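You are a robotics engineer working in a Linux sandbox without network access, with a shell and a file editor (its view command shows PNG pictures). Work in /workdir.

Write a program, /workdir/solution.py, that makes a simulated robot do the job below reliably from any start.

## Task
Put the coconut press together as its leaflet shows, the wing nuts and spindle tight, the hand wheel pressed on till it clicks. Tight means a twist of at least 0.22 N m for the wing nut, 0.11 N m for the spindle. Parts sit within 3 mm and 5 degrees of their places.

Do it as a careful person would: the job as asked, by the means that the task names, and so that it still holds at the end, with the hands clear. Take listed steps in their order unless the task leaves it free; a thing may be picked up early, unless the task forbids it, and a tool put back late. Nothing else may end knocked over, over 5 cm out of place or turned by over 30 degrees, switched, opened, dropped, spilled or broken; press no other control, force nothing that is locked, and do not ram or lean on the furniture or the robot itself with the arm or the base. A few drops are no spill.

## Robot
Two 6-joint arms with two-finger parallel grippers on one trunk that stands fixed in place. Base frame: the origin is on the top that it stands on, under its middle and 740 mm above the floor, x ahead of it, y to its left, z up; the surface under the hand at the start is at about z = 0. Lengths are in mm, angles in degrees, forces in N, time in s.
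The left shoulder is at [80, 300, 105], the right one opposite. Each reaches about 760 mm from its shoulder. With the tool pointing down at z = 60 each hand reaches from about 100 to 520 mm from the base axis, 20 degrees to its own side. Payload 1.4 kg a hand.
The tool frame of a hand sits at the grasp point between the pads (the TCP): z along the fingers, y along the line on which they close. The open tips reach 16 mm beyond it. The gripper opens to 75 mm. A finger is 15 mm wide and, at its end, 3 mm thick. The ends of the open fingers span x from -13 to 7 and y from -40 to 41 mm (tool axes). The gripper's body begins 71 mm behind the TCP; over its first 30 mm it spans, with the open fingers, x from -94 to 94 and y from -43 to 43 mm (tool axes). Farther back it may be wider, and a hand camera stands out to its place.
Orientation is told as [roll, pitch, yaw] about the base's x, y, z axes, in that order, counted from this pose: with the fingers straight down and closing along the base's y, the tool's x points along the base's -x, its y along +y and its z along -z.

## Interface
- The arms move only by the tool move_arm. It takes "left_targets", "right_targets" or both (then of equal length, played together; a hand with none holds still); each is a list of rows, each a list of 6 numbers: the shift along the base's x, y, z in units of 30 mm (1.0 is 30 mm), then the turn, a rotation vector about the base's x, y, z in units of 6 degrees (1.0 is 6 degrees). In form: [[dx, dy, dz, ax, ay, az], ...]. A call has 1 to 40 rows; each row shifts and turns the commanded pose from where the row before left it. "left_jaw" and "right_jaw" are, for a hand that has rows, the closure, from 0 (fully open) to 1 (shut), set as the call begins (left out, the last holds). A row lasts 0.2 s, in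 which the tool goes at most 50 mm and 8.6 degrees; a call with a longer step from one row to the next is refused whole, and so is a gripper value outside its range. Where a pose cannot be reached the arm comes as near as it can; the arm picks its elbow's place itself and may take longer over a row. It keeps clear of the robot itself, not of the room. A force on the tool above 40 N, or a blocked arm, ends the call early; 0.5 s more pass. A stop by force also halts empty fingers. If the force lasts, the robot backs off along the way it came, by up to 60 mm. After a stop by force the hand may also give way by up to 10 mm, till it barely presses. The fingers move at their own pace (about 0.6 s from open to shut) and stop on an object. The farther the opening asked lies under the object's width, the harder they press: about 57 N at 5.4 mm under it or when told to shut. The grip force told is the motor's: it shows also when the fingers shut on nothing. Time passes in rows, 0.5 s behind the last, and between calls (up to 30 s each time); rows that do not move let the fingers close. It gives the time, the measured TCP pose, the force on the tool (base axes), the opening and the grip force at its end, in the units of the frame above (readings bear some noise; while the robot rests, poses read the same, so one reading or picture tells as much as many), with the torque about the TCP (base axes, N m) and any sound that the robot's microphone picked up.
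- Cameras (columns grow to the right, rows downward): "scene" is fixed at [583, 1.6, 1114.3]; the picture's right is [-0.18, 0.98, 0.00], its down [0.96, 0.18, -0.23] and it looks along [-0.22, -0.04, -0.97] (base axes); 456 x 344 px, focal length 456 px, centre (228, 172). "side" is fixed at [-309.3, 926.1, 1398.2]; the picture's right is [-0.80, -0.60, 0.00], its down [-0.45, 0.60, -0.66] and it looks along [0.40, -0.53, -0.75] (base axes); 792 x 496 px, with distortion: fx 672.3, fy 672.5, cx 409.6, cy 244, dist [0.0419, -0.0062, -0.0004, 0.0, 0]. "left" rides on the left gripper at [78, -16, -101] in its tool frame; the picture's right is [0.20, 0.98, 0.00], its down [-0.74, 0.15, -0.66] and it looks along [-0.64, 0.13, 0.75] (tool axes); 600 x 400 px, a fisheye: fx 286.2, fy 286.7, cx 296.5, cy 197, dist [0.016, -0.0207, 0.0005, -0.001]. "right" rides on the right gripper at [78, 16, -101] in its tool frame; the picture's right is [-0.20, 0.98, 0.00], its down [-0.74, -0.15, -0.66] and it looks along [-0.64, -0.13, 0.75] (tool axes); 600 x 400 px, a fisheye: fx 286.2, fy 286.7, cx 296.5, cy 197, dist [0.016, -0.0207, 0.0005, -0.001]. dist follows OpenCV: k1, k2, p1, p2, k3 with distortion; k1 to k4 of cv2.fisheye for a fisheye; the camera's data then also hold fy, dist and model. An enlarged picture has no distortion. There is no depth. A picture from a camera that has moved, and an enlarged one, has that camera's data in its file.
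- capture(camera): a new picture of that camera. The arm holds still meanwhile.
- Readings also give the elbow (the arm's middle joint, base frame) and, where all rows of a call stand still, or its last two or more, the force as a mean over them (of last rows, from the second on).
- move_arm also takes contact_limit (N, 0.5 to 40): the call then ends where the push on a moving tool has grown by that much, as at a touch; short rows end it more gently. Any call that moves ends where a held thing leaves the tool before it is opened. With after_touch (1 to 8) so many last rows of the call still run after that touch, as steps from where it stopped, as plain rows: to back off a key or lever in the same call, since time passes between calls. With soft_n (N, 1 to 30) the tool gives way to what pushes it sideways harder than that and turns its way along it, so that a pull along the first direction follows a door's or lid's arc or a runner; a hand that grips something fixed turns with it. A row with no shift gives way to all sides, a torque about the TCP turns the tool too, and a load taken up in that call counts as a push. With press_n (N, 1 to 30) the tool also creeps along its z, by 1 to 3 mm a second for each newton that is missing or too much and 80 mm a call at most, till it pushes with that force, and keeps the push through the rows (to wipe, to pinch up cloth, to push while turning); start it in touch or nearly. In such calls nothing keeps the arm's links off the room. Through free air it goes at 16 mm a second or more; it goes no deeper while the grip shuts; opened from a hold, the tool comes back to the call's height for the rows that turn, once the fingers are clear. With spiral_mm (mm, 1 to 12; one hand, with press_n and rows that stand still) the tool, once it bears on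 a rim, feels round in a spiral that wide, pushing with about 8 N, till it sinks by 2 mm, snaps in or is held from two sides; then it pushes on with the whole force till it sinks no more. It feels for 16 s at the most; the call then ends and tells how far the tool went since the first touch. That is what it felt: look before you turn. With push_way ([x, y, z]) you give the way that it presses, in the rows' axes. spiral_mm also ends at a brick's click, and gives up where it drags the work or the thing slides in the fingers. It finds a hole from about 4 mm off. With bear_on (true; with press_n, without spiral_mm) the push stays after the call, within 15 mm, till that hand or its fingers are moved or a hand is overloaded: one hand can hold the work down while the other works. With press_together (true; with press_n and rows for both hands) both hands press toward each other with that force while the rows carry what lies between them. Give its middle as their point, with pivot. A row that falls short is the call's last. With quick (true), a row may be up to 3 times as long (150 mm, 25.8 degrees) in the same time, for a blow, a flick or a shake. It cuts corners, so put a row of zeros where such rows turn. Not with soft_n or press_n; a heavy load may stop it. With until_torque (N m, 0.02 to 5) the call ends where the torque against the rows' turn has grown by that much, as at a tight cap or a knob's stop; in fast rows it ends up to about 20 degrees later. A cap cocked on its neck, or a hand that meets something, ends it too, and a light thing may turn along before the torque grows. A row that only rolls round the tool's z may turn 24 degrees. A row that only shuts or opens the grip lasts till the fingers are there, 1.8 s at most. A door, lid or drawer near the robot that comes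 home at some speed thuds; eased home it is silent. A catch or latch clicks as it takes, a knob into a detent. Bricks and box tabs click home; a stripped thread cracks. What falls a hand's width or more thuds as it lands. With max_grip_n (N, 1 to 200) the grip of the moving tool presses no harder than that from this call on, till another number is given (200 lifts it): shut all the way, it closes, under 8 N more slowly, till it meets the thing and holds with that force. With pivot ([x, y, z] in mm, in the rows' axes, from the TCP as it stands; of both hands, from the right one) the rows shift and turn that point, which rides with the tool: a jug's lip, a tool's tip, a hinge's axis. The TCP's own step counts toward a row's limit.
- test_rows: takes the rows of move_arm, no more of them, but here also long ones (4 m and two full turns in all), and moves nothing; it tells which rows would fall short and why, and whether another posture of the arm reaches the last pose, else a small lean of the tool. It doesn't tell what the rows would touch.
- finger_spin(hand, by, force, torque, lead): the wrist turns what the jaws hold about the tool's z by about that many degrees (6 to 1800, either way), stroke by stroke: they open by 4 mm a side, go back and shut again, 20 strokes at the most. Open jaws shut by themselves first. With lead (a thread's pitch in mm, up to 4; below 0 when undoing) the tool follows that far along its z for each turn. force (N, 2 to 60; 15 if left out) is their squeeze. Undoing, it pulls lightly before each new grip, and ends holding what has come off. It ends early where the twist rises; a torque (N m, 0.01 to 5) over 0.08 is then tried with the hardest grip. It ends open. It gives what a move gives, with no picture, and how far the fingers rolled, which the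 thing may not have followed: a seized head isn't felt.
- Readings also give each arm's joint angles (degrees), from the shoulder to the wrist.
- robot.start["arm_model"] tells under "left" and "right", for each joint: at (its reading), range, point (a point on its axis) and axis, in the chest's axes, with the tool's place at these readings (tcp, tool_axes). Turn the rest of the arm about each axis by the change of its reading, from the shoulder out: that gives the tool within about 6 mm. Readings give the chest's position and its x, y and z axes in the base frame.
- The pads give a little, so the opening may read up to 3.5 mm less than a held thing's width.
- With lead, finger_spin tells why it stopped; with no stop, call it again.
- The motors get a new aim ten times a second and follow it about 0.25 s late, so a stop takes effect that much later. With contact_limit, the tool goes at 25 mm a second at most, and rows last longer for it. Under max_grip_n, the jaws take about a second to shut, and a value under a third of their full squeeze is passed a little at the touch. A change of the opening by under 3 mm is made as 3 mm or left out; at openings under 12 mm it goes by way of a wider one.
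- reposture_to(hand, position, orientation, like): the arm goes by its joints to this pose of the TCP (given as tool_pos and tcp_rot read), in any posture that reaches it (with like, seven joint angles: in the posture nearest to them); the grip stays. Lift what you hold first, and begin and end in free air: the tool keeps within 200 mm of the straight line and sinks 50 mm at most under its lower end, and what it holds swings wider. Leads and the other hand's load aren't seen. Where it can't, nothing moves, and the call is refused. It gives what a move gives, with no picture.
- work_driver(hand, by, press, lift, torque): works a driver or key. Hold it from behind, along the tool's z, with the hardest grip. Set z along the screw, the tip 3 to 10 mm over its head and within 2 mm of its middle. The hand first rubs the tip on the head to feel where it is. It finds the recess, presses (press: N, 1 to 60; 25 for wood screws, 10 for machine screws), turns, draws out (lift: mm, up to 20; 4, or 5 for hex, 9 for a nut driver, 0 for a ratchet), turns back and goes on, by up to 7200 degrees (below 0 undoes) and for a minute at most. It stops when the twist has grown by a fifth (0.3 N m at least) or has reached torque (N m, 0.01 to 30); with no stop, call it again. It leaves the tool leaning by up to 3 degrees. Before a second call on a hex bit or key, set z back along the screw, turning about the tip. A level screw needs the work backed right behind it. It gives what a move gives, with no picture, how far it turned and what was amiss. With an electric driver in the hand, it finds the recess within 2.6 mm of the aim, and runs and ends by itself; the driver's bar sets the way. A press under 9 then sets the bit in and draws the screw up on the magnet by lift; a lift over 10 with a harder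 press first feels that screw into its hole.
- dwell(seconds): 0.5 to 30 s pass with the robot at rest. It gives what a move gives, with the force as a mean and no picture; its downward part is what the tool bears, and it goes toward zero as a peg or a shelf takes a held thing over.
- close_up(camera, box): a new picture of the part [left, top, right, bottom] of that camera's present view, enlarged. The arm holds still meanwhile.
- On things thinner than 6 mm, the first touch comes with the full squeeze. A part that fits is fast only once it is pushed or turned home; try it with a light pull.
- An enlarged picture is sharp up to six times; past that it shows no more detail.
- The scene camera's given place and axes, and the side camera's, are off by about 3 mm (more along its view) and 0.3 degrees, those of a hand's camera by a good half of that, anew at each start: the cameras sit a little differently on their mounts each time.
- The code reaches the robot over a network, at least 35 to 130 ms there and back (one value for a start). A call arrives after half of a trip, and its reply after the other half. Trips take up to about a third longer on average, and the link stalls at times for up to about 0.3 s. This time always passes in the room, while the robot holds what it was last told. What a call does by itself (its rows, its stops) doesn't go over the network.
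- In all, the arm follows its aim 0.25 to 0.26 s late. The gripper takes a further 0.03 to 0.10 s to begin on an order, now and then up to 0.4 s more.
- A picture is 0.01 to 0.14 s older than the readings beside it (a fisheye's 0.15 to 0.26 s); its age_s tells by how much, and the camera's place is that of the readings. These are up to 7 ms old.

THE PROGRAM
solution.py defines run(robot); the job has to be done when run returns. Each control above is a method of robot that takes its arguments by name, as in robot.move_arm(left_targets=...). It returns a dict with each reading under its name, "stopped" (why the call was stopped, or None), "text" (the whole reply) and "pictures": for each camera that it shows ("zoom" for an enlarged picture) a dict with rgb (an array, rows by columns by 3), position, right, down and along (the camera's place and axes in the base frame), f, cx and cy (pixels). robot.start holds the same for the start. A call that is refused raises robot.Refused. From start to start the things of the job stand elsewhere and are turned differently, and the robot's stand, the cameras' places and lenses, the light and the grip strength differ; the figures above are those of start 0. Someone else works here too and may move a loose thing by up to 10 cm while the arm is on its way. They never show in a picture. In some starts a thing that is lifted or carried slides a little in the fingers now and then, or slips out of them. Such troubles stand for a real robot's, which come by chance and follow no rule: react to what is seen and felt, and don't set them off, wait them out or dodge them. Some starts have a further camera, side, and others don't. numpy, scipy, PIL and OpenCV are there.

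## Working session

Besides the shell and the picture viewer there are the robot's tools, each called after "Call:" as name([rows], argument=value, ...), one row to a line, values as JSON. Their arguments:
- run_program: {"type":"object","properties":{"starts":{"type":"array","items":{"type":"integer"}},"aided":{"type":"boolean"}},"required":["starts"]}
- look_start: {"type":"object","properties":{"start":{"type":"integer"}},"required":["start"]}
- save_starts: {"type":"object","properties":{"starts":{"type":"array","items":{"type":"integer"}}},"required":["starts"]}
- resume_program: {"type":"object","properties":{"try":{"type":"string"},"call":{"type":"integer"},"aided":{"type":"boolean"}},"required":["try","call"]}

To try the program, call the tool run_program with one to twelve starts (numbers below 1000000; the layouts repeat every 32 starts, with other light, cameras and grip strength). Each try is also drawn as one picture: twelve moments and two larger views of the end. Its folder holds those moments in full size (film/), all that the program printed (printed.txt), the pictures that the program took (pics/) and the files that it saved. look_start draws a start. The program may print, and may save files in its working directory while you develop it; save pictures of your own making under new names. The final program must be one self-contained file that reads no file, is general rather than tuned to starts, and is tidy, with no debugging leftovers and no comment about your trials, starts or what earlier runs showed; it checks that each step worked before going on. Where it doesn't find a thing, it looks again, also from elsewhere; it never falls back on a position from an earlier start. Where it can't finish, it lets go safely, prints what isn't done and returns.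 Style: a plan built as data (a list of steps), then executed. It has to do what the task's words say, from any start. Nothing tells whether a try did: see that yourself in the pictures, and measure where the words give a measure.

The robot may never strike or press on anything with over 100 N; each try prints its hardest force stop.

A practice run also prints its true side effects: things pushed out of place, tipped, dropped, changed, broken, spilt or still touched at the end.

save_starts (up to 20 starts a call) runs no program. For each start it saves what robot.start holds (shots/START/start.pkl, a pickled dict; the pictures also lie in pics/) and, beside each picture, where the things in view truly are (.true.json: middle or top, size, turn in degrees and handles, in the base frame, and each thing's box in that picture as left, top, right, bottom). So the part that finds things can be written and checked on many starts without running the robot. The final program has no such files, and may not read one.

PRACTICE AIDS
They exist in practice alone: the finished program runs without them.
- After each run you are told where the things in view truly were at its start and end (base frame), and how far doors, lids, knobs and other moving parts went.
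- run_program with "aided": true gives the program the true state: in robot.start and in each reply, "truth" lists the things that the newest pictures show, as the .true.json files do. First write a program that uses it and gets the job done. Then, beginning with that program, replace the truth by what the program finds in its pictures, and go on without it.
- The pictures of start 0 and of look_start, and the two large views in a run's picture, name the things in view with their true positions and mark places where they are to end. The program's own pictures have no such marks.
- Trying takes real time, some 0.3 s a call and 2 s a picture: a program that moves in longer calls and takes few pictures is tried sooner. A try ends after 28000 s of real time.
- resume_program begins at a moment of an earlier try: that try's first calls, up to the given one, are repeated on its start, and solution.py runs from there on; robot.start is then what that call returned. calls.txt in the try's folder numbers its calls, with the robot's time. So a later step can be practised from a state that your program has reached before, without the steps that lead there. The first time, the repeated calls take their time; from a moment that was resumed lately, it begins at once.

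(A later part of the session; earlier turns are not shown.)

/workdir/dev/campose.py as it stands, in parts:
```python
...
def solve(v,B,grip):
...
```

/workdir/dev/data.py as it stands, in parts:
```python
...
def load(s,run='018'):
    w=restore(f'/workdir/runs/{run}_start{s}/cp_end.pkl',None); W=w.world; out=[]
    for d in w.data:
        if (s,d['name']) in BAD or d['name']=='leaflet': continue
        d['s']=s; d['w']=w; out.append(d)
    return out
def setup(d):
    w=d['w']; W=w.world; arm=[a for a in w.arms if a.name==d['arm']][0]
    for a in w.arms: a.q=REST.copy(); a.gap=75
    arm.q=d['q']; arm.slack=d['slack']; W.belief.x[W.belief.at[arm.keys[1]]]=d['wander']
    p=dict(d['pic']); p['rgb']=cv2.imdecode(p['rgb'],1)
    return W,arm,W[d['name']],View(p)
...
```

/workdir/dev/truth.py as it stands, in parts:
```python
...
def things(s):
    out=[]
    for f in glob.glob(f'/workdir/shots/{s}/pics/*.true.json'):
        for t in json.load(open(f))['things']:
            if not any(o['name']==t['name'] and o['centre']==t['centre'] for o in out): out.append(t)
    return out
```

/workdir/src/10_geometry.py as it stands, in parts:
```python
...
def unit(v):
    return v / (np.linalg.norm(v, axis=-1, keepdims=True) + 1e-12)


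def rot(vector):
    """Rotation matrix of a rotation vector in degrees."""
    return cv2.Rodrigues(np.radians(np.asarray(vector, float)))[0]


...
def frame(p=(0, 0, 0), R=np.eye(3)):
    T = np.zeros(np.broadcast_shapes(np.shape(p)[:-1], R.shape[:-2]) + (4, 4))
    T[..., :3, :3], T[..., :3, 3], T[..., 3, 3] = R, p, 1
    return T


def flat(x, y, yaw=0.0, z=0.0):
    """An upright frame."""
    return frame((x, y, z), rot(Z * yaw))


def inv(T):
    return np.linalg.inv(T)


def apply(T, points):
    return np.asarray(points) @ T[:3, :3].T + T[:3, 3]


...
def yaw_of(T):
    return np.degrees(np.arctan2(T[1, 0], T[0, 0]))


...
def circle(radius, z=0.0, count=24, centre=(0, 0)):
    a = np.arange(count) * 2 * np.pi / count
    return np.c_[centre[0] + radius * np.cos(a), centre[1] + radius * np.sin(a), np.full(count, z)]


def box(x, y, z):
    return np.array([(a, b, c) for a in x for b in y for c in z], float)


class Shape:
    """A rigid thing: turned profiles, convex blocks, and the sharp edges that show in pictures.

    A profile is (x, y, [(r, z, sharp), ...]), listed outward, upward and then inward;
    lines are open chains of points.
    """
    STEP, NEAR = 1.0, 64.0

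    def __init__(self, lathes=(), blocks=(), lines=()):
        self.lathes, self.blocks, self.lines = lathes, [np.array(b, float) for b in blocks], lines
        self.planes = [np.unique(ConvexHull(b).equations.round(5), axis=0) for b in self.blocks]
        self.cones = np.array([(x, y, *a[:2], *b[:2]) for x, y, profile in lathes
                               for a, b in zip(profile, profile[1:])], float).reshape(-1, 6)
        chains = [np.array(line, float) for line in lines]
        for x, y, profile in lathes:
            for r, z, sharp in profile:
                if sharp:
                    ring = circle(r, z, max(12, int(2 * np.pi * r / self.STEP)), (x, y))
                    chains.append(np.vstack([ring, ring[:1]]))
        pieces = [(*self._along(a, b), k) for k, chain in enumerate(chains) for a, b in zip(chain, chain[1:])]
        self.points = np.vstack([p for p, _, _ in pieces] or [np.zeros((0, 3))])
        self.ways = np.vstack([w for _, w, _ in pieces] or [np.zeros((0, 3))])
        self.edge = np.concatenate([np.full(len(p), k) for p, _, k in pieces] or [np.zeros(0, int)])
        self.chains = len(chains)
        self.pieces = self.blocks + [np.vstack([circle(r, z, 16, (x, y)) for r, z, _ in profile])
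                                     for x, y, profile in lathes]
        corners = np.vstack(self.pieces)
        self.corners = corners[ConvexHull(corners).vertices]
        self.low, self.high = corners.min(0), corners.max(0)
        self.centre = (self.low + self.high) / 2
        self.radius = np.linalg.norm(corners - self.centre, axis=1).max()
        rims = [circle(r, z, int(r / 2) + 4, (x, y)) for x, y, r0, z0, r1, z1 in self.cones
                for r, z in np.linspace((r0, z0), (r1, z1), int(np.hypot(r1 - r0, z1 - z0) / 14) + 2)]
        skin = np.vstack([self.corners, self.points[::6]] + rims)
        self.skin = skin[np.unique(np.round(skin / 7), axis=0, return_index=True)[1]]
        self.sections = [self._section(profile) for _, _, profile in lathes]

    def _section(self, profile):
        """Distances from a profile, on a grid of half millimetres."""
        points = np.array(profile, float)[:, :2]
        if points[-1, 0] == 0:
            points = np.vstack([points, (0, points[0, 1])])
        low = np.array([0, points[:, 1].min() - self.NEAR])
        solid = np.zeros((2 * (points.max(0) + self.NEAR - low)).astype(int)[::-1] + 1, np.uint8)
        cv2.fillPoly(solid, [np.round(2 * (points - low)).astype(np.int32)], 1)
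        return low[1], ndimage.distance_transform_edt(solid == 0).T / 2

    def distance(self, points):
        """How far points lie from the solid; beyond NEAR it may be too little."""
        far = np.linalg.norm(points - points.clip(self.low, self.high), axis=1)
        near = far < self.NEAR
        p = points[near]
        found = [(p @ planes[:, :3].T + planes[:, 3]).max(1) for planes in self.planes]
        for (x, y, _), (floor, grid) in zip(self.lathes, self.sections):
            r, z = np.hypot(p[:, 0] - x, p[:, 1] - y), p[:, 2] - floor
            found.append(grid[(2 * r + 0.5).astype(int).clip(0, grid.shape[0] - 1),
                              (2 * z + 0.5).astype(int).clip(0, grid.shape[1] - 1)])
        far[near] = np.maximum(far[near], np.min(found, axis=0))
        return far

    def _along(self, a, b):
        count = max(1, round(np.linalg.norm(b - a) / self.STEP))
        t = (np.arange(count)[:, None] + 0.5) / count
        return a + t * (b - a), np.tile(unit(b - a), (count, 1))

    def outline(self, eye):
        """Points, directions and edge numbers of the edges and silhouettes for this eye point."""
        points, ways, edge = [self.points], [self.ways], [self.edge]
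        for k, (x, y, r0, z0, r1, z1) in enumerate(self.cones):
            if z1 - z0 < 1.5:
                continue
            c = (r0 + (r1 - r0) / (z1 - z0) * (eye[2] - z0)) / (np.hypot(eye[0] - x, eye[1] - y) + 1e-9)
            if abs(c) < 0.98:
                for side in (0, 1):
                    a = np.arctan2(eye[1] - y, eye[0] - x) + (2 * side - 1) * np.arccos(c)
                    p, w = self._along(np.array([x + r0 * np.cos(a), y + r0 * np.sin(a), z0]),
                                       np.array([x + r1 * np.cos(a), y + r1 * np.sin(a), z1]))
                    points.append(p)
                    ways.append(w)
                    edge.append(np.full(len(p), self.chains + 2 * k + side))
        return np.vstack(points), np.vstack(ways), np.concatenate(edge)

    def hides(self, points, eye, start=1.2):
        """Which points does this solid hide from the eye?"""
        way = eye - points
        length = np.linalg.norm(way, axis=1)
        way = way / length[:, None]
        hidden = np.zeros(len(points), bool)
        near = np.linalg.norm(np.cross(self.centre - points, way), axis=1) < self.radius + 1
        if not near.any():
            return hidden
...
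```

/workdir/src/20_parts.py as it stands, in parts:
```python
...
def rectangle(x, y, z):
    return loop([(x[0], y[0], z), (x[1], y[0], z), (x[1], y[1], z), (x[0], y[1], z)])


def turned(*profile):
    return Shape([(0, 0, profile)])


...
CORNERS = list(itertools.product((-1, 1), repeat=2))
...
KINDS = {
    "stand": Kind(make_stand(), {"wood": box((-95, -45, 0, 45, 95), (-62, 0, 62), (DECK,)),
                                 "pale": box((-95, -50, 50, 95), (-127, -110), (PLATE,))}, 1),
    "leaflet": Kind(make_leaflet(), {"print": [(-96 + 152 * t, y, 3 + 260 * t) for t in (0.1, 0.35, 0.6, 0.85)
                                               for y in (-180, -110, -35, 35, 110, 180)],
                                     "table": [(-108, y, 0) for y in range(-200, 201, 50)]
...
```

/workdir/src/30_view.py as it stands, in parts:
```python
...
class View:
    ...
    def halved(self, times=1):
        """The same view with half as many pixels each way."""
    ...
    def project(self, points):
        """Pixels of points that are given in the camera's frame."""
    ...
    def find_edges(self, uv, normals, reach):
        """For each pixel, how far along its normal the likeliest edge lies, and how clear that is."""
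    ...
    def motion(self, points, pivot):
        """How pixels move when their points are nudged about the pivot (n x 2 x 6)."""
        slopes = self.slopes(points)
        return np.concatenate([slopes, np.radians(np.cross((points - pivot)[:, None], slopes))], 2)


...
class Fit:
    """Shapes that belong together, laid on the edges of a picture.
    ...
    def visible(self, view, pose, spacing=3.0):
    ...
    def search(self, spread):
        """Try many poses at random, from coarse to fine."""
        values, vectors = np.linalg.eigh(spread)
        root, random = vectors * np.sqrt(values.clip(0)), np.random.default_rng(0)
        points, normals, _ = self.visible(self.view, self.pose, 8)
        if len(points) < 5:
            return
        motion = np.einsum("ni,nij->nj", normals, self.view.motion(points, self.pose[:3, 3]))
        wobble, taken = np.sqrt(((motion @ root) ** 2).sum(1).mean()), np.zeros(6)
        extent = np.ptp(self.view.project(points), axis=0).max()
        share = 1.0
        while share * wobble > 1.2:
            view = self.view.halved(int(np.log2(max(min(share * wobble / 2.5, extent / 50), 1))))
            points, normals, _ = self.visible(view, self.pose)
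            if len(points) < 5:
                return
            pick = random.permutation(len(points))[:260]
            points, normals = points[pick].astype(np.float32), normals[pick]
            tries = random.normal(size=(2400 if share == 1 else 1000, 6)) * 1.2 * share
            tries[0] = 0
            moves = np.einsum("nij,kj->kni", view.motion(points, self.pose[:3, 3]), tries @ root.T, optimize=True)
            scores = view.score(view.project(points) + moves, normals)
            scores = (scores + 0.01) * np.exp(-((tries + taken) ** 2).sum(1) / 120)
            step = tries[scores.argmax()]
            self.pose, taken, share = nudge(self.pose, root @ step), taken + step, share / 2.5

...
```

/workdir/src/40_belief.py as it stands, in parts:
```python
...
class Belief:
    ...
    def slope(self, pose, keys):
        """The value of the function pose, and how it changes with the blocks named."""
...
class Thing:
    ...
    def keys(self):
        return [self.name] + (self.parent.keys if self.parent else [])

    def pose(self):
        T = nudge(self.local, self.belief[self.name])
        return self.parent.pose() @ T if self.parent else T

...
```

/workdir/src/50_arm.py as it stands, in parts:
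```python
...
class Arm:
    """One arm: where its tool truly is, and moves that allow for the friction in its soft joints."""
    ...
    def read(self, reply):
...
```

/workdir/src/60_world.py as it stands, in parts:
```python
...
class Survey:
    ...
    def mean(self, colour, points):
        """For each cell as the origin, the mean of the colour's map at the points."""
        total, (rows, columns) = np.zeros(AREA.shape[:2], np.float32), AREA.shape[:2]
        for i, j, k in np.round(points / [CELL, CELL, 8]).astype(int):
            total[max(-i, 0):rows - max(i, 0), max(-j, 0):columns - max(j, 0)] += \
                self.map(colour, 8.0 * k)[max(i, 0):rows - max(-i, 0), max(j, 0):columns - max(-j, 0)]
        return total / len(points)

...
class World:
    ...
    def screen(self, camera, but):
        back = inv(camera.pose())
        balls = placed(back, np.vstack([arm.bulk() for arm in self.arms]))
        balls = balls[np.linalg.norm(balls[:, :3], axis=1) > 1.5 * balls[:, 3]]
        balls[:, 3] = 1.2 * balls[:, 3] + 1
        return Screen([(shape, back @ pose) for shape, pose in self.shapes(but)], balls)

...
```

View /tmp/m.png

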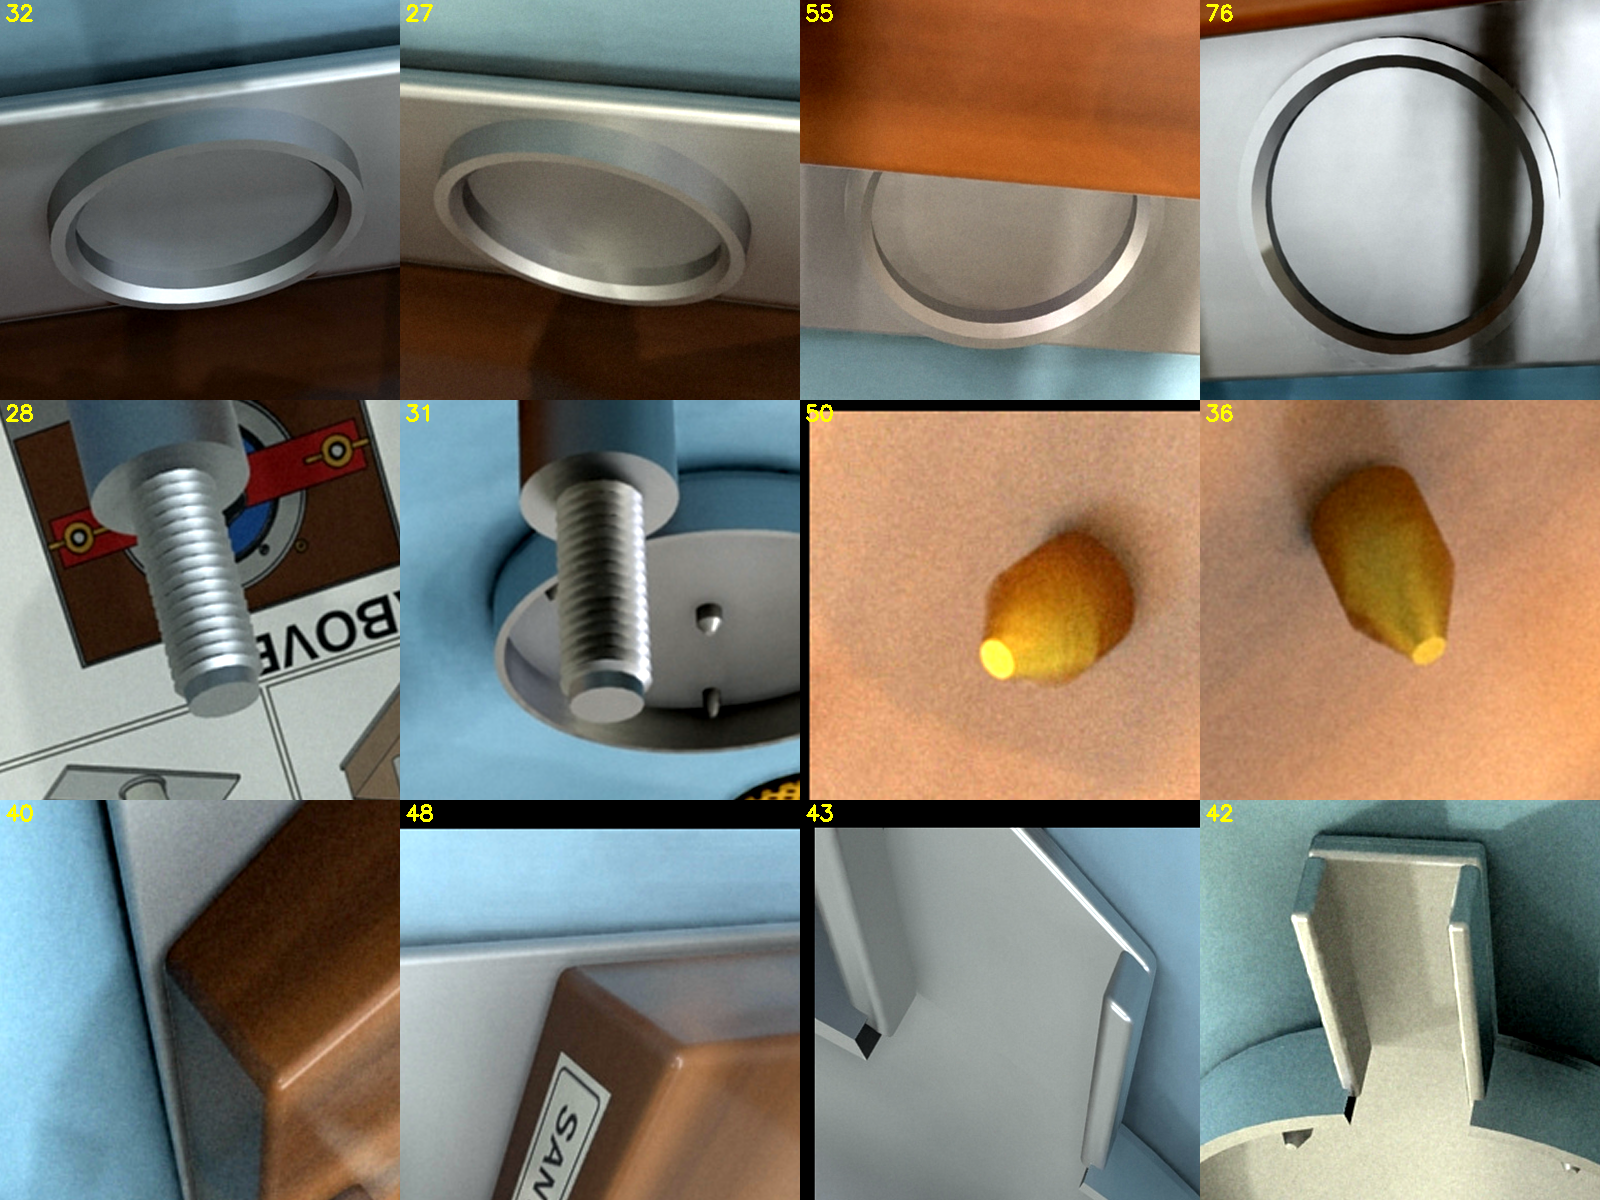

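```bash
cd /workdir && cp -r src /tmp/src_v1 && python3 - <<'EOF'
p='/workdir/src/10_geometry.py'; s=open(p).read()
a=s.index("class Shape:"); b=s.index("    def _section(")
s=s[:a]+'''class Shape:
    """A rigid thing: turned profiles and convex blocks, and the edges that show in pictures.

    A profile is (x, y, [(r, z, sharp), ...]), listed outward, upward and then inward.
    Lines are chains of points along sharp edges. Bends are chains with the normals of the
    faces beside them; like a profile's corners that are not sharp, they show only as silhouettes.
    """
    STEP, NEAR = 1.0, 64.0

    def __init__(self, lathes=(), blocks=(), lines=(), bends=()):
        self.lathes, self.blocks = lathes, [np.array(b, float) for b in blocks]
        self.planes = [np.unique(ConvexHull(b).equations.round(5), axis=0) for b in self.blocks]
        self.cones = np.array([(x, y, *a[:2], *b[:2]) for x, y, profile in lathes
                               for a, b in zip(profile, profile[1:])], float).reshape(-1, 6)
        chains = [(line, 0, 0) for line in lines] + list(bends)
        for x, y, profile in lathes:
            ways = np.diff(np.array(profile, float)[:, :2], axis=0)
            for k, (r, z, sharp) in enumerate(profile):
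                out = circle(1, 0, max(12, int(2 * np.pi * r / self.STEP)))
                out = np.vstack([out, out[:1]])
                if sharp:
                    chains.append((r * out + (x, y, z), 0, 0))
                elif 0 < k < len(ways) and np.linalg.det(ways[k - 1:k + 1]) > 0:
                    chains.append((r * out + (x, y, z), *(dz * out - dr * Z for dr, dz in ways[k - 1:k + 1])))
        rows = np.vstack([np.zeros((0, 13))] + [self._sample(k, *chain) for k, chain in enumerate(chains)])
        self.points, self.ways, self.before, self.after = np.split(rows[:, :12], 4, axis=1)
        self.edge, self.chains = rows[:, 12].astype(int), len(chains)
        self.pieces = self.blocks + [np.vstack([circle(r, z, 16, (x, y)) for r, z, _ in profile])
                                     for x, y, profile in lathes]
        corners = np.vstack(self.pieces)
        self.corners = corners[ConvexHull(corners).vertices]
        self.low, self.high = corners.min(0), corners.max(0)
        self.centre = (self.low + self.high) / 2
        self.radius = np.linalg.norm(corners - self.centre, axis=1).max()

    def _sample(self, number, chain, before, after):
        """Evenly spaced points of a chain, each with its direction, the normals and the chain's number."""
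        chain = np.array(chain, float)
        steps = np.diff(chain, axis=0)
        run = np.r_[0, np.cumsum(np.linalg.norm(steps, axis=1))]
        count = max(1, round(run[-1] / self.STEP))
        at = np.interp((np.arange(count) + 0.5) / count * run[-1], run, np.arange(len(chain)))
        k = at.astype(int)
        return np.c_[chain[k] + (at - k)[:, None] * steps[k], unit(steps[k]), (before + 0 * chain)[k],
                     (after + 0 * chain)[k], np.full(count, number)]

    @functools.cached_property
    def skin(self):
        """Points spread over the surface."""
        rims = [circle(r, z, int(r / 2) + 4, (x, y)) for x, y, r0, z0, r1, z1 in self.cones
                for r, z in np.linspace((r0, z0), (r1, z1), int(np.hypot(r1 - r0, z1 - z0) / 14) + 2)]
        skin = np.vstack([self.corners, self.points[::6]] + rims)
        return skin[np.unique(np.round(skin / 7), axis=0, return_index=True)[1]]

    @functools.cached_property
    def sections(self):
        return [self._section(profile) for _, _, profile in self.lathes]

'''+s[b:]
a=s.index("    def _along("); b=s.index("    def hides(")
s=s[:a]+'''    def outline(self, eye):
        """Points, directions and edge numbers of the edges and silhouettes for this eye point."""
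        sight = eye - self.points
        shown = (self.before * sight).sum(1) * (self.after * sight).sum(1) <= 0
        rows = [np.c_[self.points[shown], self.ways[shown], np.zeros((shown.sum(), 6)), self.edge[shown]]]
        for k, (x, y, r0, z0, r1, z1) in enumerate(self.cones):
            if z1 - z0 < 1.5:
                continue
            c = (r0 + (r1 - r0) / (z1 - z0) * (eye[2] - z0)) / (np.hypot(eye[0] - x, eye[1] - y) + 1e-9)
            for side in (0, 1) if abs(c) < 0.98 else ():
                a = np.arctan2(eye[1] - y, eye[0] - x) + (2 * side - 1) * np.arccos(c)
                ends = [(x + r * np.cos(a), y + r * np.sin(a), z) for r, z in ((r0, z0), (r1, z1))]
                rows.append(self._sample(self.chains + 2 * k + side, ends, 0, 0))
        rows = np.vstack(rows)
        return rows[:, :3], rows[:, 3:6], rows[:, 12].astype(int)

'''+s[b:]
open(p,'w').write(s)
EOF
cat > dev/shapes1.py <<'EOF'
def fillets(x, y, z, radius):
    size, bends = np.array([x, y, z], float) + [radius, -radius], []
    for axis, angle in itertools.product(range(3), range(15, 360, 30)):
        before, out, after = (np.roll(rot(X * (angle + turn)) @ Y, axis) for turn in (-15, 0, 15))
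        ends = [np.where(out > 0.1, size[:, 1], np.where(out < -0.1, size[:, 0], size[:, k])) for k in (0, 1)]
        bends.append((ends + radius * out, before, after))
    return bends
def arc(r, z, radius, first, last):
    return [(r + radius * np.cos(a), z + radius * np.sin(a), 0) for a in np.radians(np.arange(first, last + 1, 30))]
def m_stand(px=90., pr=9., sh=156., sr=4.9, st=182., sc=1.5, tr=3.9, gx=50., gy=50., gr=3.8, gz=59., gt=65., gtr=1.2, deck=52., pl=4.,
            wx=112., wy=76., wf=2., bx=115., b0=137.75, b1=79.25, bf=1.5, ry=105.5, ro=28.5, rt=11.5, rc=26.5, ri=24.2, rz=8.5):
    posts = [(s * px, 0, [(pr, deck, 1), (pr, sh, 1), (sr, sh, 0), (sr, st - sc, 0), (tr, st, 1), (0, st, 0)]) for s in (-1, 1)]
    pegs = [(gx * a, gy * b, [(gr, deck, 1), (gr, gz, 0), (gtr, gt, 1), (0, gt, 0)]) for a, b in CORNERS]
    ring = [(0, -ry, [(ro, pl, 1), (ro, rt, 1), (rc, rt, 1), (ri, rz, 1), (ri, pl, 1)])]
    wood, plate = np.array([(-wx, wx), (-wy, wy), (pl, deck)]), np.array([(-bx, bx), (-b0, b1), (0, pl)])
    return Shape(posts + pegs + ring, [box(*wood + [.6, -.6]), box(*plate + [.5, -.5])], bends=fillets(*wood, wf) + fillets(*plate, bf))
def m_pan(ro=66., ri=63., h=19., fl=2.7, pr=4., pz=7.5, pt=10.5, ptr=2., sR=52.2, sr=2.9, sz=7.5, st=12.5, str_=1., w=10.5, L=97.8, sh=11.6, wi=8.5, rb=66.):
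    dish = [(0, 0, 0), (rb, 0, 0), (ro, h, 0), (ri, h, 0), (ri, fl, 0), (pr, fl, 1), (pr, pz, 0), (ptr, pt, 1), (0, pt, 0)]
    studs = [(x, y, [(sr, fl, 1), (sr, sz, 0), (str_, st, 0)]) for x, y, _ in circle(sR, 0, 6)]
    a = np.radians(np.arange(-80, 261, 2))
    lines = [np.c_[r * np.cos(a), r * np.sin(a), np.full(len(a), z)] for r, z in ((rb, 0), (ro, h), (ri, h), (ri, fl))]
    lines += [[(x * s, -66, z), (x * s, -L, z)] for s in (-1, 1) for x, z in ((w, 0), (w, sh), (wi, sh))]
    lines.append([(-w, -L, sh), (-w, -L, 0), (w, -L, 0), (w, -L, sh)])
    S = Shape([(0, 0, dish)] + studs, [box((-w, w), (-L, -65), (0, 2.5)), box((-w, -wi), (-L, -65), (0, sh)), box((wi, w), (-L, -65), (0, sh))], lines)
    k = ~((S.edge >= len(lines)) & (np.hypot(*S.points[:, :2].T) > 60))
    for n in ('points', 'ways', 'before', 'after', 'edge'): setattr(S, n, getattr(S, n)[k])
    return S
def m_crossbar(L=106., w=16., t=11.6, br=14.2, bt=21.6, cr=8.2, ir=7.2, iz=20.6, hx=90., hr=5.6, z0=0.):
    size = ((-L, L), (-w, w))
    boss = (0, 0, [(br, t, 1), (br, bt, 1), (cr, bt, 1), (ir, iz, 0), (ir, 12, 0)])
    holes = [(s * hx, 0, [(hr, t, 1), (hr, t - .4, 0)]) for s in (-1, 1)]
    lines = [rectangle(*size, z) for z in (z0, t)] + [[(L * a, w * b, 0), (L * a, w * b, t)] for a, b in CORNERS]
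    return Shape([boss] + holes, [box(*size, (z0, t))], lines)
def m_nut(r=10.4, h=15.9, ri=5.3, t=2., z1=3.8, x2=19.9, z2=8.2, x3=22.1, z3=20.9, x4=20.6, z4=23.7, x5=14.1, z5=23.7, x6=10.4):
    wing = ((r, z1), (x2, z2), (x3, z3), (x4, z4), (x5, z5), (x6, h))
    faces = [[(s * x, y, z) for x, z in wing] for s in (-1, 1) for y in (-t, t)]
    return Shape([(0, 0, [(ri, 0, 0), (r, 0, 1), (r, h, 1), (ri, h, 1), (ri, 0, 0)])], [faces[0] + faces[1], faces[2] + faces[3]], faces)
def m_wheel(R=24.6, A=1.9, z0=14., z1=26., c1=1.5, d1=1.5, c0=1., d0=1., hr=11.4, hc=0.7):
    a = np.arange(73) * np.pi / 36
    ring = lambda inset, z: np.c_[(R - inset + A * np.cos(6 * a))[:, None] * np.c_[np.cos(a), np.sin(a)], np.full(73, z)]
    out = unit(np.cross(ring(0, 0)[np.r_[1:73, 1]] - ring(0, 0)[np.r_[71, 0:72]], Z))
    bends = [(ring(c0, z0), -Z, out - Z), (ring(0, z0 + d0), out - Z, out), (ring(0, z1 - d1), out, out + Z), (ring(c1, z1), out + Z, Z)]
    bends += [([ring(0, z0 + d0)[k], ring(0, z1 - d1)[k]], out[k] + out[k - 1], out[k] + out[k + 1]) for k in range(1, 72)]
    core = np.vstack([circle(R + A - 1.2, z, 6) for z in (z0 + .6, z1 - .6)])
    return Shape([(0, 0, [(0, 0, 0), (hr - hc, 0, 0), (hr, hc, 0), (hr, z0, 0)])], [core], bends=bends)
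def m_piston(r=43.5, c=1.5, cz=1.5, h=26., kr=12., kz=44., kt=10.2, H=46.):
    return turned((0, 0, 0), (r - c, 0, 0), (r, cz, 1), (r, h, 1), (kr, h, 1), (kr, kz, 1), (kt, H, 1), (0, H, 0))
def m_sieve(r=43., z1=3., r2=40.5, z2=5., kr=8., kz=18., kt=5., H=21.):
    return turned((0, 0, 0), (r, 0, 1), (r, z1, 0), (r2, z2, 0), (kr, z2, 1), (kr, kz, 1), (kt, H, 1), (0, H, 0))
def m_bag(r0=35.6, r1=39., r2=40.6, r3=41., r4=40.5, r5=38.5, z6=46.5, z7=50., tr=10.7, tz=51., nr=10.4, kr=12.6, H=65.):
    return turned((0, 0, 0), (r0, 0, 0), (r1, 3, 0), (r2, 9, 0), (r3, 22, 0), (r4, 36, 0), (r5, 42, 0), (33, z6, 0), (20, z7, 0), (tr, tz, 1), (nr, 54, 0), (kr, H, 1), (0, H, 0))
def m_cylinder(r=47., ri=45., br=46.4, b=1.6, z0=1.6, z1=86.4):
    return turned((ri, 0, 0), *arc(br, z0, b, -75, 45), (r, z0 + 1.5, 0), (r, z1 - 1.5, 0), *arc(br, z1, b, -45, 195), (ri, z1 - 1.5, 0), (ri, 0, 0))
def m_block(r=32., h=28., cr=8.2):
    return turned((0, 0, 0), (r, 0, 1), (r, h, 1), (cr, h, 1), (7.4, 27, 0), (7.4, 2, 0))
def m_beaker(r0=21., r1=22.5, z1=1.5, r2=25.2, z2=36., ro=26.2, H=38.3, ri=24., rf=20.8, zf=2.5):
    return turned((0, 0, 0), (r0, 0, 0), (r1, z1, 0), (r2, z2, 0), (ro, z2, 1), (ro, H, 1), (ri, H, 1), (rf, zf, 1), (0, zf, 0))
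def m_spindle(r0=5., r=6.6, z0=2., cr=13.7, c0=50., c1=64., pr=4.8, pz=74., pt=3.8, H=75.):
    return turned((0, 0, 0), (r0, 0, 1), (r, z0, 0), (r, c0, 0), (cr, c0, 1), (cr, c1, 1), (pr, c1, 0), (pr, pz, 0), (pt, H, 1), (0, H, 0))
MAKE = {k[2:]: v for k, v in list(globals().items()) if k.startswith('m_')}
EOF
cat > dev/ba.py <<'EOF'
exec(open('/workdir/dev/data.py').read()); exec(open('/workdir/dev/shapes1.py').read())
import inspect, scipy.sparse as sp, scipy.sparse.linalg as sl
from scipy.spatial import cKDTree
PAR={k:{n:p.default for n,p in inspect.signature(f).parameters.items()} for k,f in MAKE.items()}; PAR0=copy.deepcopy(PAR)
D=sum([load(s) for s in (0,3,12,22)],[]); WS={d['s']:d['w'] for d in D}
def build():
    for k in MAKE:
        KINDS[k].shape=MAKE[k](**PAR[k])
    for w in WS.values():
        for th in w.world.things.values(): th.shape=th.kind.shape
idx={}; n=0
def slot(key,size):
    global n
    if key not in idx: idx[key]=np.arange(n,n+size); n+=size
    return idx[key]
for k in MAKE: slot(k,len(PAR[k]))
WAND={}
for d in D: WAND.setdefault((d['s'],d['view']),d['wander'].copy()); slot((d['s'],d['view']),6)
for s,w in WS.items():
    B=w.world.belief
    for a in w.arms: slot((s,a.keys[0]),27); slot((s,a.name),6)
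    for nm,th in w.world.things.items():
        slot((s,nm),6); T=th.pose()@inv(th.rest); th.local=flat(T[0,3],T[1,3],yaw_of(T))@th.rest; B.x[B.at[nm]]=0
def save(): pickle.dump((PAR,WAND,{s:w.world.belief.x for s,w in WS.items()}),open('/tmp/ba.pkl','wb'))
def reload(par=True):
    P,Wd,xs=pickle.load(open('/tmp/ba.pkl','rb')); WAND.update(Wd)
    for k in P:
        for a in P[k]:
            if par and a in PAR[k]: PAR[k][a]=P[k][a]
    for s in xs: WS[s].world.belief.x=xs[s]
def sweep(ppm,reach,free=True,search=False):
    build(); H=np.zeros((n,n),np.float64); g=np.zeros(n); stats={}
    VAR={k:[MAKE[k](**{**PAR[k],a:PAR[k][a]+.03}) for a in PAR[k]] for k in MAKE} if free else None
    for d in D:
        d['wander']=WAND[d['s'],d['view']]; W,arm,th,v=setup(d); k=th.name.split()[-1]; B=W.belief
        fn=lambda: inv(arm.camera.pose())@th.pose(); T,J=B.slope(fn,th.keys+arm.camera.keys)
        f=Fit(v,[(th.shape,frame())],T,W.screen(arm.camera,(th,))); P,_,_=f.visible(v,T,12)
        if len(P)<5: continue
        v=v.halved(max(0,int(round(np.log2(v.f[0]/np.median(P[:,2])/ppm))))); P,N,E=f.visible(v,T)
        if len(P)<15: continue
        o,c=v.find_edges(v.project(P),N,reach); w=c/(1+(o/reach*1.3)**2)**2*.5; M=np.einsum('ni,nij->nj',N,v.motion(P,T[:3,3])); scale=v.f[0]/np.median(P[:,2])
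        stats.setdefault(k,[]).append((np.mean(c*(np.abs(o)<.25*scale+.6)),len(P)))
        cols=[]; A=[]
        for key,bk in (((d['s'],arm.keys[0]),arm.keys[0]),((d['s'],d['view']),arm.keys[1]),((d['s'],arm.name),arm.name),((d['s'],th.name),th.name)):
            cols.append(idx[key]); A.append(M@J[:,B.at[bk]])
        if free:
            p=apply(inv(T),P); eye=inv(T)[:3,3]; G=M[:,:3]@T[:3,:3]; Dm=np.zeros((len(p),len(VAR[k])))
            for i,sh in enumerate(VAR[k]):
                P2,W2,E2=sh.outline(eye); j=cKDTree(np.c_[P2,E2*100]).query(np.c_[p,E*100])[1]; dd=P2[j]-p; al=(dd*W2[j]).sum(1,keepdims=True); dd=dd-al*W2[j]
                dd[(np.linalg.norm(dd,axis=1)>.1)|(E2[j]!=E)]=0; Dm[:,i]=(dd*G).sum(1)/.03*(np.abs(al[:,0])<.15)
            cols.append(idx[k]); A.append(Dm)
        cols=np.concatenate(cols); A=np.hstack(A); e=np.unique(E,return_inverse=True)[1]; S=np.zeros((e.max()+1,A.shape[1]+2)); np.add.at(S,e,w[:,None]*np.c_[A,o,np.ones(len(o))])
        sh=S[:,:-2].T/(S[:,-1]+(.12*scale+.1)**-2)
        H[np.ix_(cols,cols)]+=A.T@(w[:,None]*A)-sh@S[:,:-2]; g[cols]+=A.T@(w*o)-sh@S[:,-2]
    def prior(key,x,sig): i=idx[key]; H[i,i]+=1/np.square(sig); g[i]-=x/np.square(sig)
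    for k in MAKE: prior(k,np.array([PAR[k][a]-PAR0[k][a] for a in PAR[k]]),np.full(len(PAR[k]),1. if free else 1e-3) if free else 1e3)
    if not free:
        for k in MAKE: H[idx[k],idx[k]]+=1e6
    for key,x in WAND.items(): prior(key,x,Arm.WANDER)
    for s,w in WS.items():
        B=w.world.belief
        for a in w.arms: prior((s,a.keys[0]),B[a.keys[0]],Arm.ERRORS); prior((s,a.name),B[a.name],np.array([1.8]*3+[.22]*3))
        for nm,th in w.world.things.items(): prior((s,nm),B[nm],np.array([9,9,.02,.01,.01,5]) if nm!='spindle' else np.array([9,9,.3,.4,.4,5]))
    x=np.linalg.solve(H,g)
    for k in MAKE:
        for a,dx in zip(PAR[k],x[idx[k]]): PAR[k][a]+=dx
    for key in WAND: WAND[key]=WAND[key]+x[idx[key]]
    for s,w in WS.items():
        B=w.world.belief
        for key in [k for a in w.arms for k in (a.keys[0],a.name)]+list(w.world.things): B.x[B.at[key]]+=x[idx[s,key]]
    print(ppm,reach,{k:round(float(np.average(np.array(v)[:,0],weights=np.array(v)[:,1])),2) for k,v in stats.items()},'wander',np.array(list(WAND.values())).std(0),flush=True); save(); return H
def report(H=None):
    sd=np.sqrt(np.diag(np.linalg.inv(H))) if H is not None else np.zeros(n)
    for k in MAKE: print(k,', '.join('%s=%.2f'%(a,v)+('?' if e>.15 else '') for (a,v),e in zip(PAR[k].items(),sd[idx[k]])))
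EOF
cat > /tmp/a.py <<'EOF'
exec(open('/workdir/dev/ba.py').read())
t=time.time()
sweep(1.5,2,False); print(time.time()-t)
sweep(1.5,2); print(time.time()-t); sweep(2,1.6); H=sweep(3,1.8); report(H)
EOF
python3 /tmp/a.py
```

```text
1.5 2 {'stand': 0.38, 'pan': 0.51, 'crossbar': 0.71, 'piston': 0.74, 'block': 0.83, 'cylinder': 0.64, 'sieve': 0.85, 'bag': 0.59, 'nut': 0.87, 'beaker': 0.71, 'spindle': 0.67, 'wheel': 0.31} wander [0.35 0.31 0.31 0.08 0.08 0.07]
32.600114822387695
1.5 2 {'stand': 0.43, 'pan': 0.62, 'crossbar': 0.88, 'piston': 0.8, 'block': 0.86, 'cylinder': 0.71, 'sieve': 0.95, 'bag': 0.73, 'nut': 0.91, 'beaker': 0.79, 'spindle': 0.71, 'wheel': 0.37} wander [0.38 0.34 0.32 0.08 0.08 0.07]
105.75119614601135
2 1.6 {'stand': 0.45, 'pan': 0.7, 'crossbar': 0.91, 'piston': 0.84, 'block': 0.87, 'cylinder': 0.78, 'sieve': 0.97, 'bag': 0.83, 'nut': 0.94, 'beaker': 0.87, 'spindle': 0.71, 'wheel': 0.61} wander [0.39 0.35 0.32 0.08 0.09 0.07]
3 1.8 {'stand': 0.46, 'pan': 0.71, 'crossbar': 0.92, 'piston': 0.86, 'block': 0.86, 'cylinder': 0.81, 'sieve': 0.98, 'bag': 0.76, 'nut': 0.94, 'beaker': 0.92, 'spindle': 0.62, 'wheel': 0.64} wander [0.4  0.36 0.32 0.08 0.09 0.08]
stand px=90.10, pr=9.03, sh=155.72, sr=4.80, st=181.74, sc=1.86, tr=4.05, gx=50.23, gy=49.90, gr=3.71, gz=58.15, gt=64.12, gtr=1.06, deck=51.56, pl=4.72, wx=111.67, wy=76.09, wf=1.50, bx=114.52, b0=137.10, b1=79.34, bf=-0.25, ry=105.12, ro=28.26, rt=11.23, rc=26.34, ri=24.19, rz=7.92
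pan ro=66.09, ri=63.16, h=19.53, fl=3.54, pr=3.97, pz=8.37, pt=11.28, ptr=1.47, sR=52.27, sr=2.96, sz=8.40, st=12.45?, str_=0.98?, w=10.55, L=98.03, sh=12.75, wi=9.17, rb=65.92
crossbar L=105.98, w=15.87, t=11.38, br=14.28, bt=21.63, cr=8.20, ir=7.51, iz=19.94?, hx=90.10, hr=5.56, z0=0.09
nut r=10.39, h=15.91, ri=5.19, t=1.86, z1=3.77, x2=19.83, z2=8.36, x3=22.09, z3=20.73, x4=20.35, z4=23.40, x5=14.33, z5=23.56, x6=9.88
wheel R=25.24, A=1.76, z0=13.23?, z1=25.55?, c1=0.64?, d1=0.58?, c0=0.83?, d0=0.58?, hr=11.72?, hc=-0.02?
piston r=43.46, c=0.73, cz=2.36, h=25.88, kr=11.94, kz=44.36, kt=10.52, H=45.97
sieve r=43.14, z1=3.19, r2=41.39, z2=4.87, kr=7.94, kz=17.71, kt=5.02, H=20.81
bag r0=35.84?, r1=39.71, r2=40.65, r3=41.32, r4=40.81, r5=39.22, z6=46.16, z7=49.46?, tr=10.62, tz=51.61, nr=10.65, kr=12.72, H=65.46
cylinder r=47.05, ri=45.02, br=46.50, b=1.43, z0=1.19, z1=86.13
block r=31.86, h=27.91, cr=7.90
beaker r0=21.12, r1=22.57, z1=1.48, r2=25.53, z2=36.75, ro=26.39, H=38.70, ri=24.25, rf=21.34, zf=2.01?
spindle r0=4.82, r=6.63, z0=3.88?, cr=13.67, c0=50.02, c1=63.90, pr=4.94, pz=73.52?, pt=3.38?, H=74.90
```

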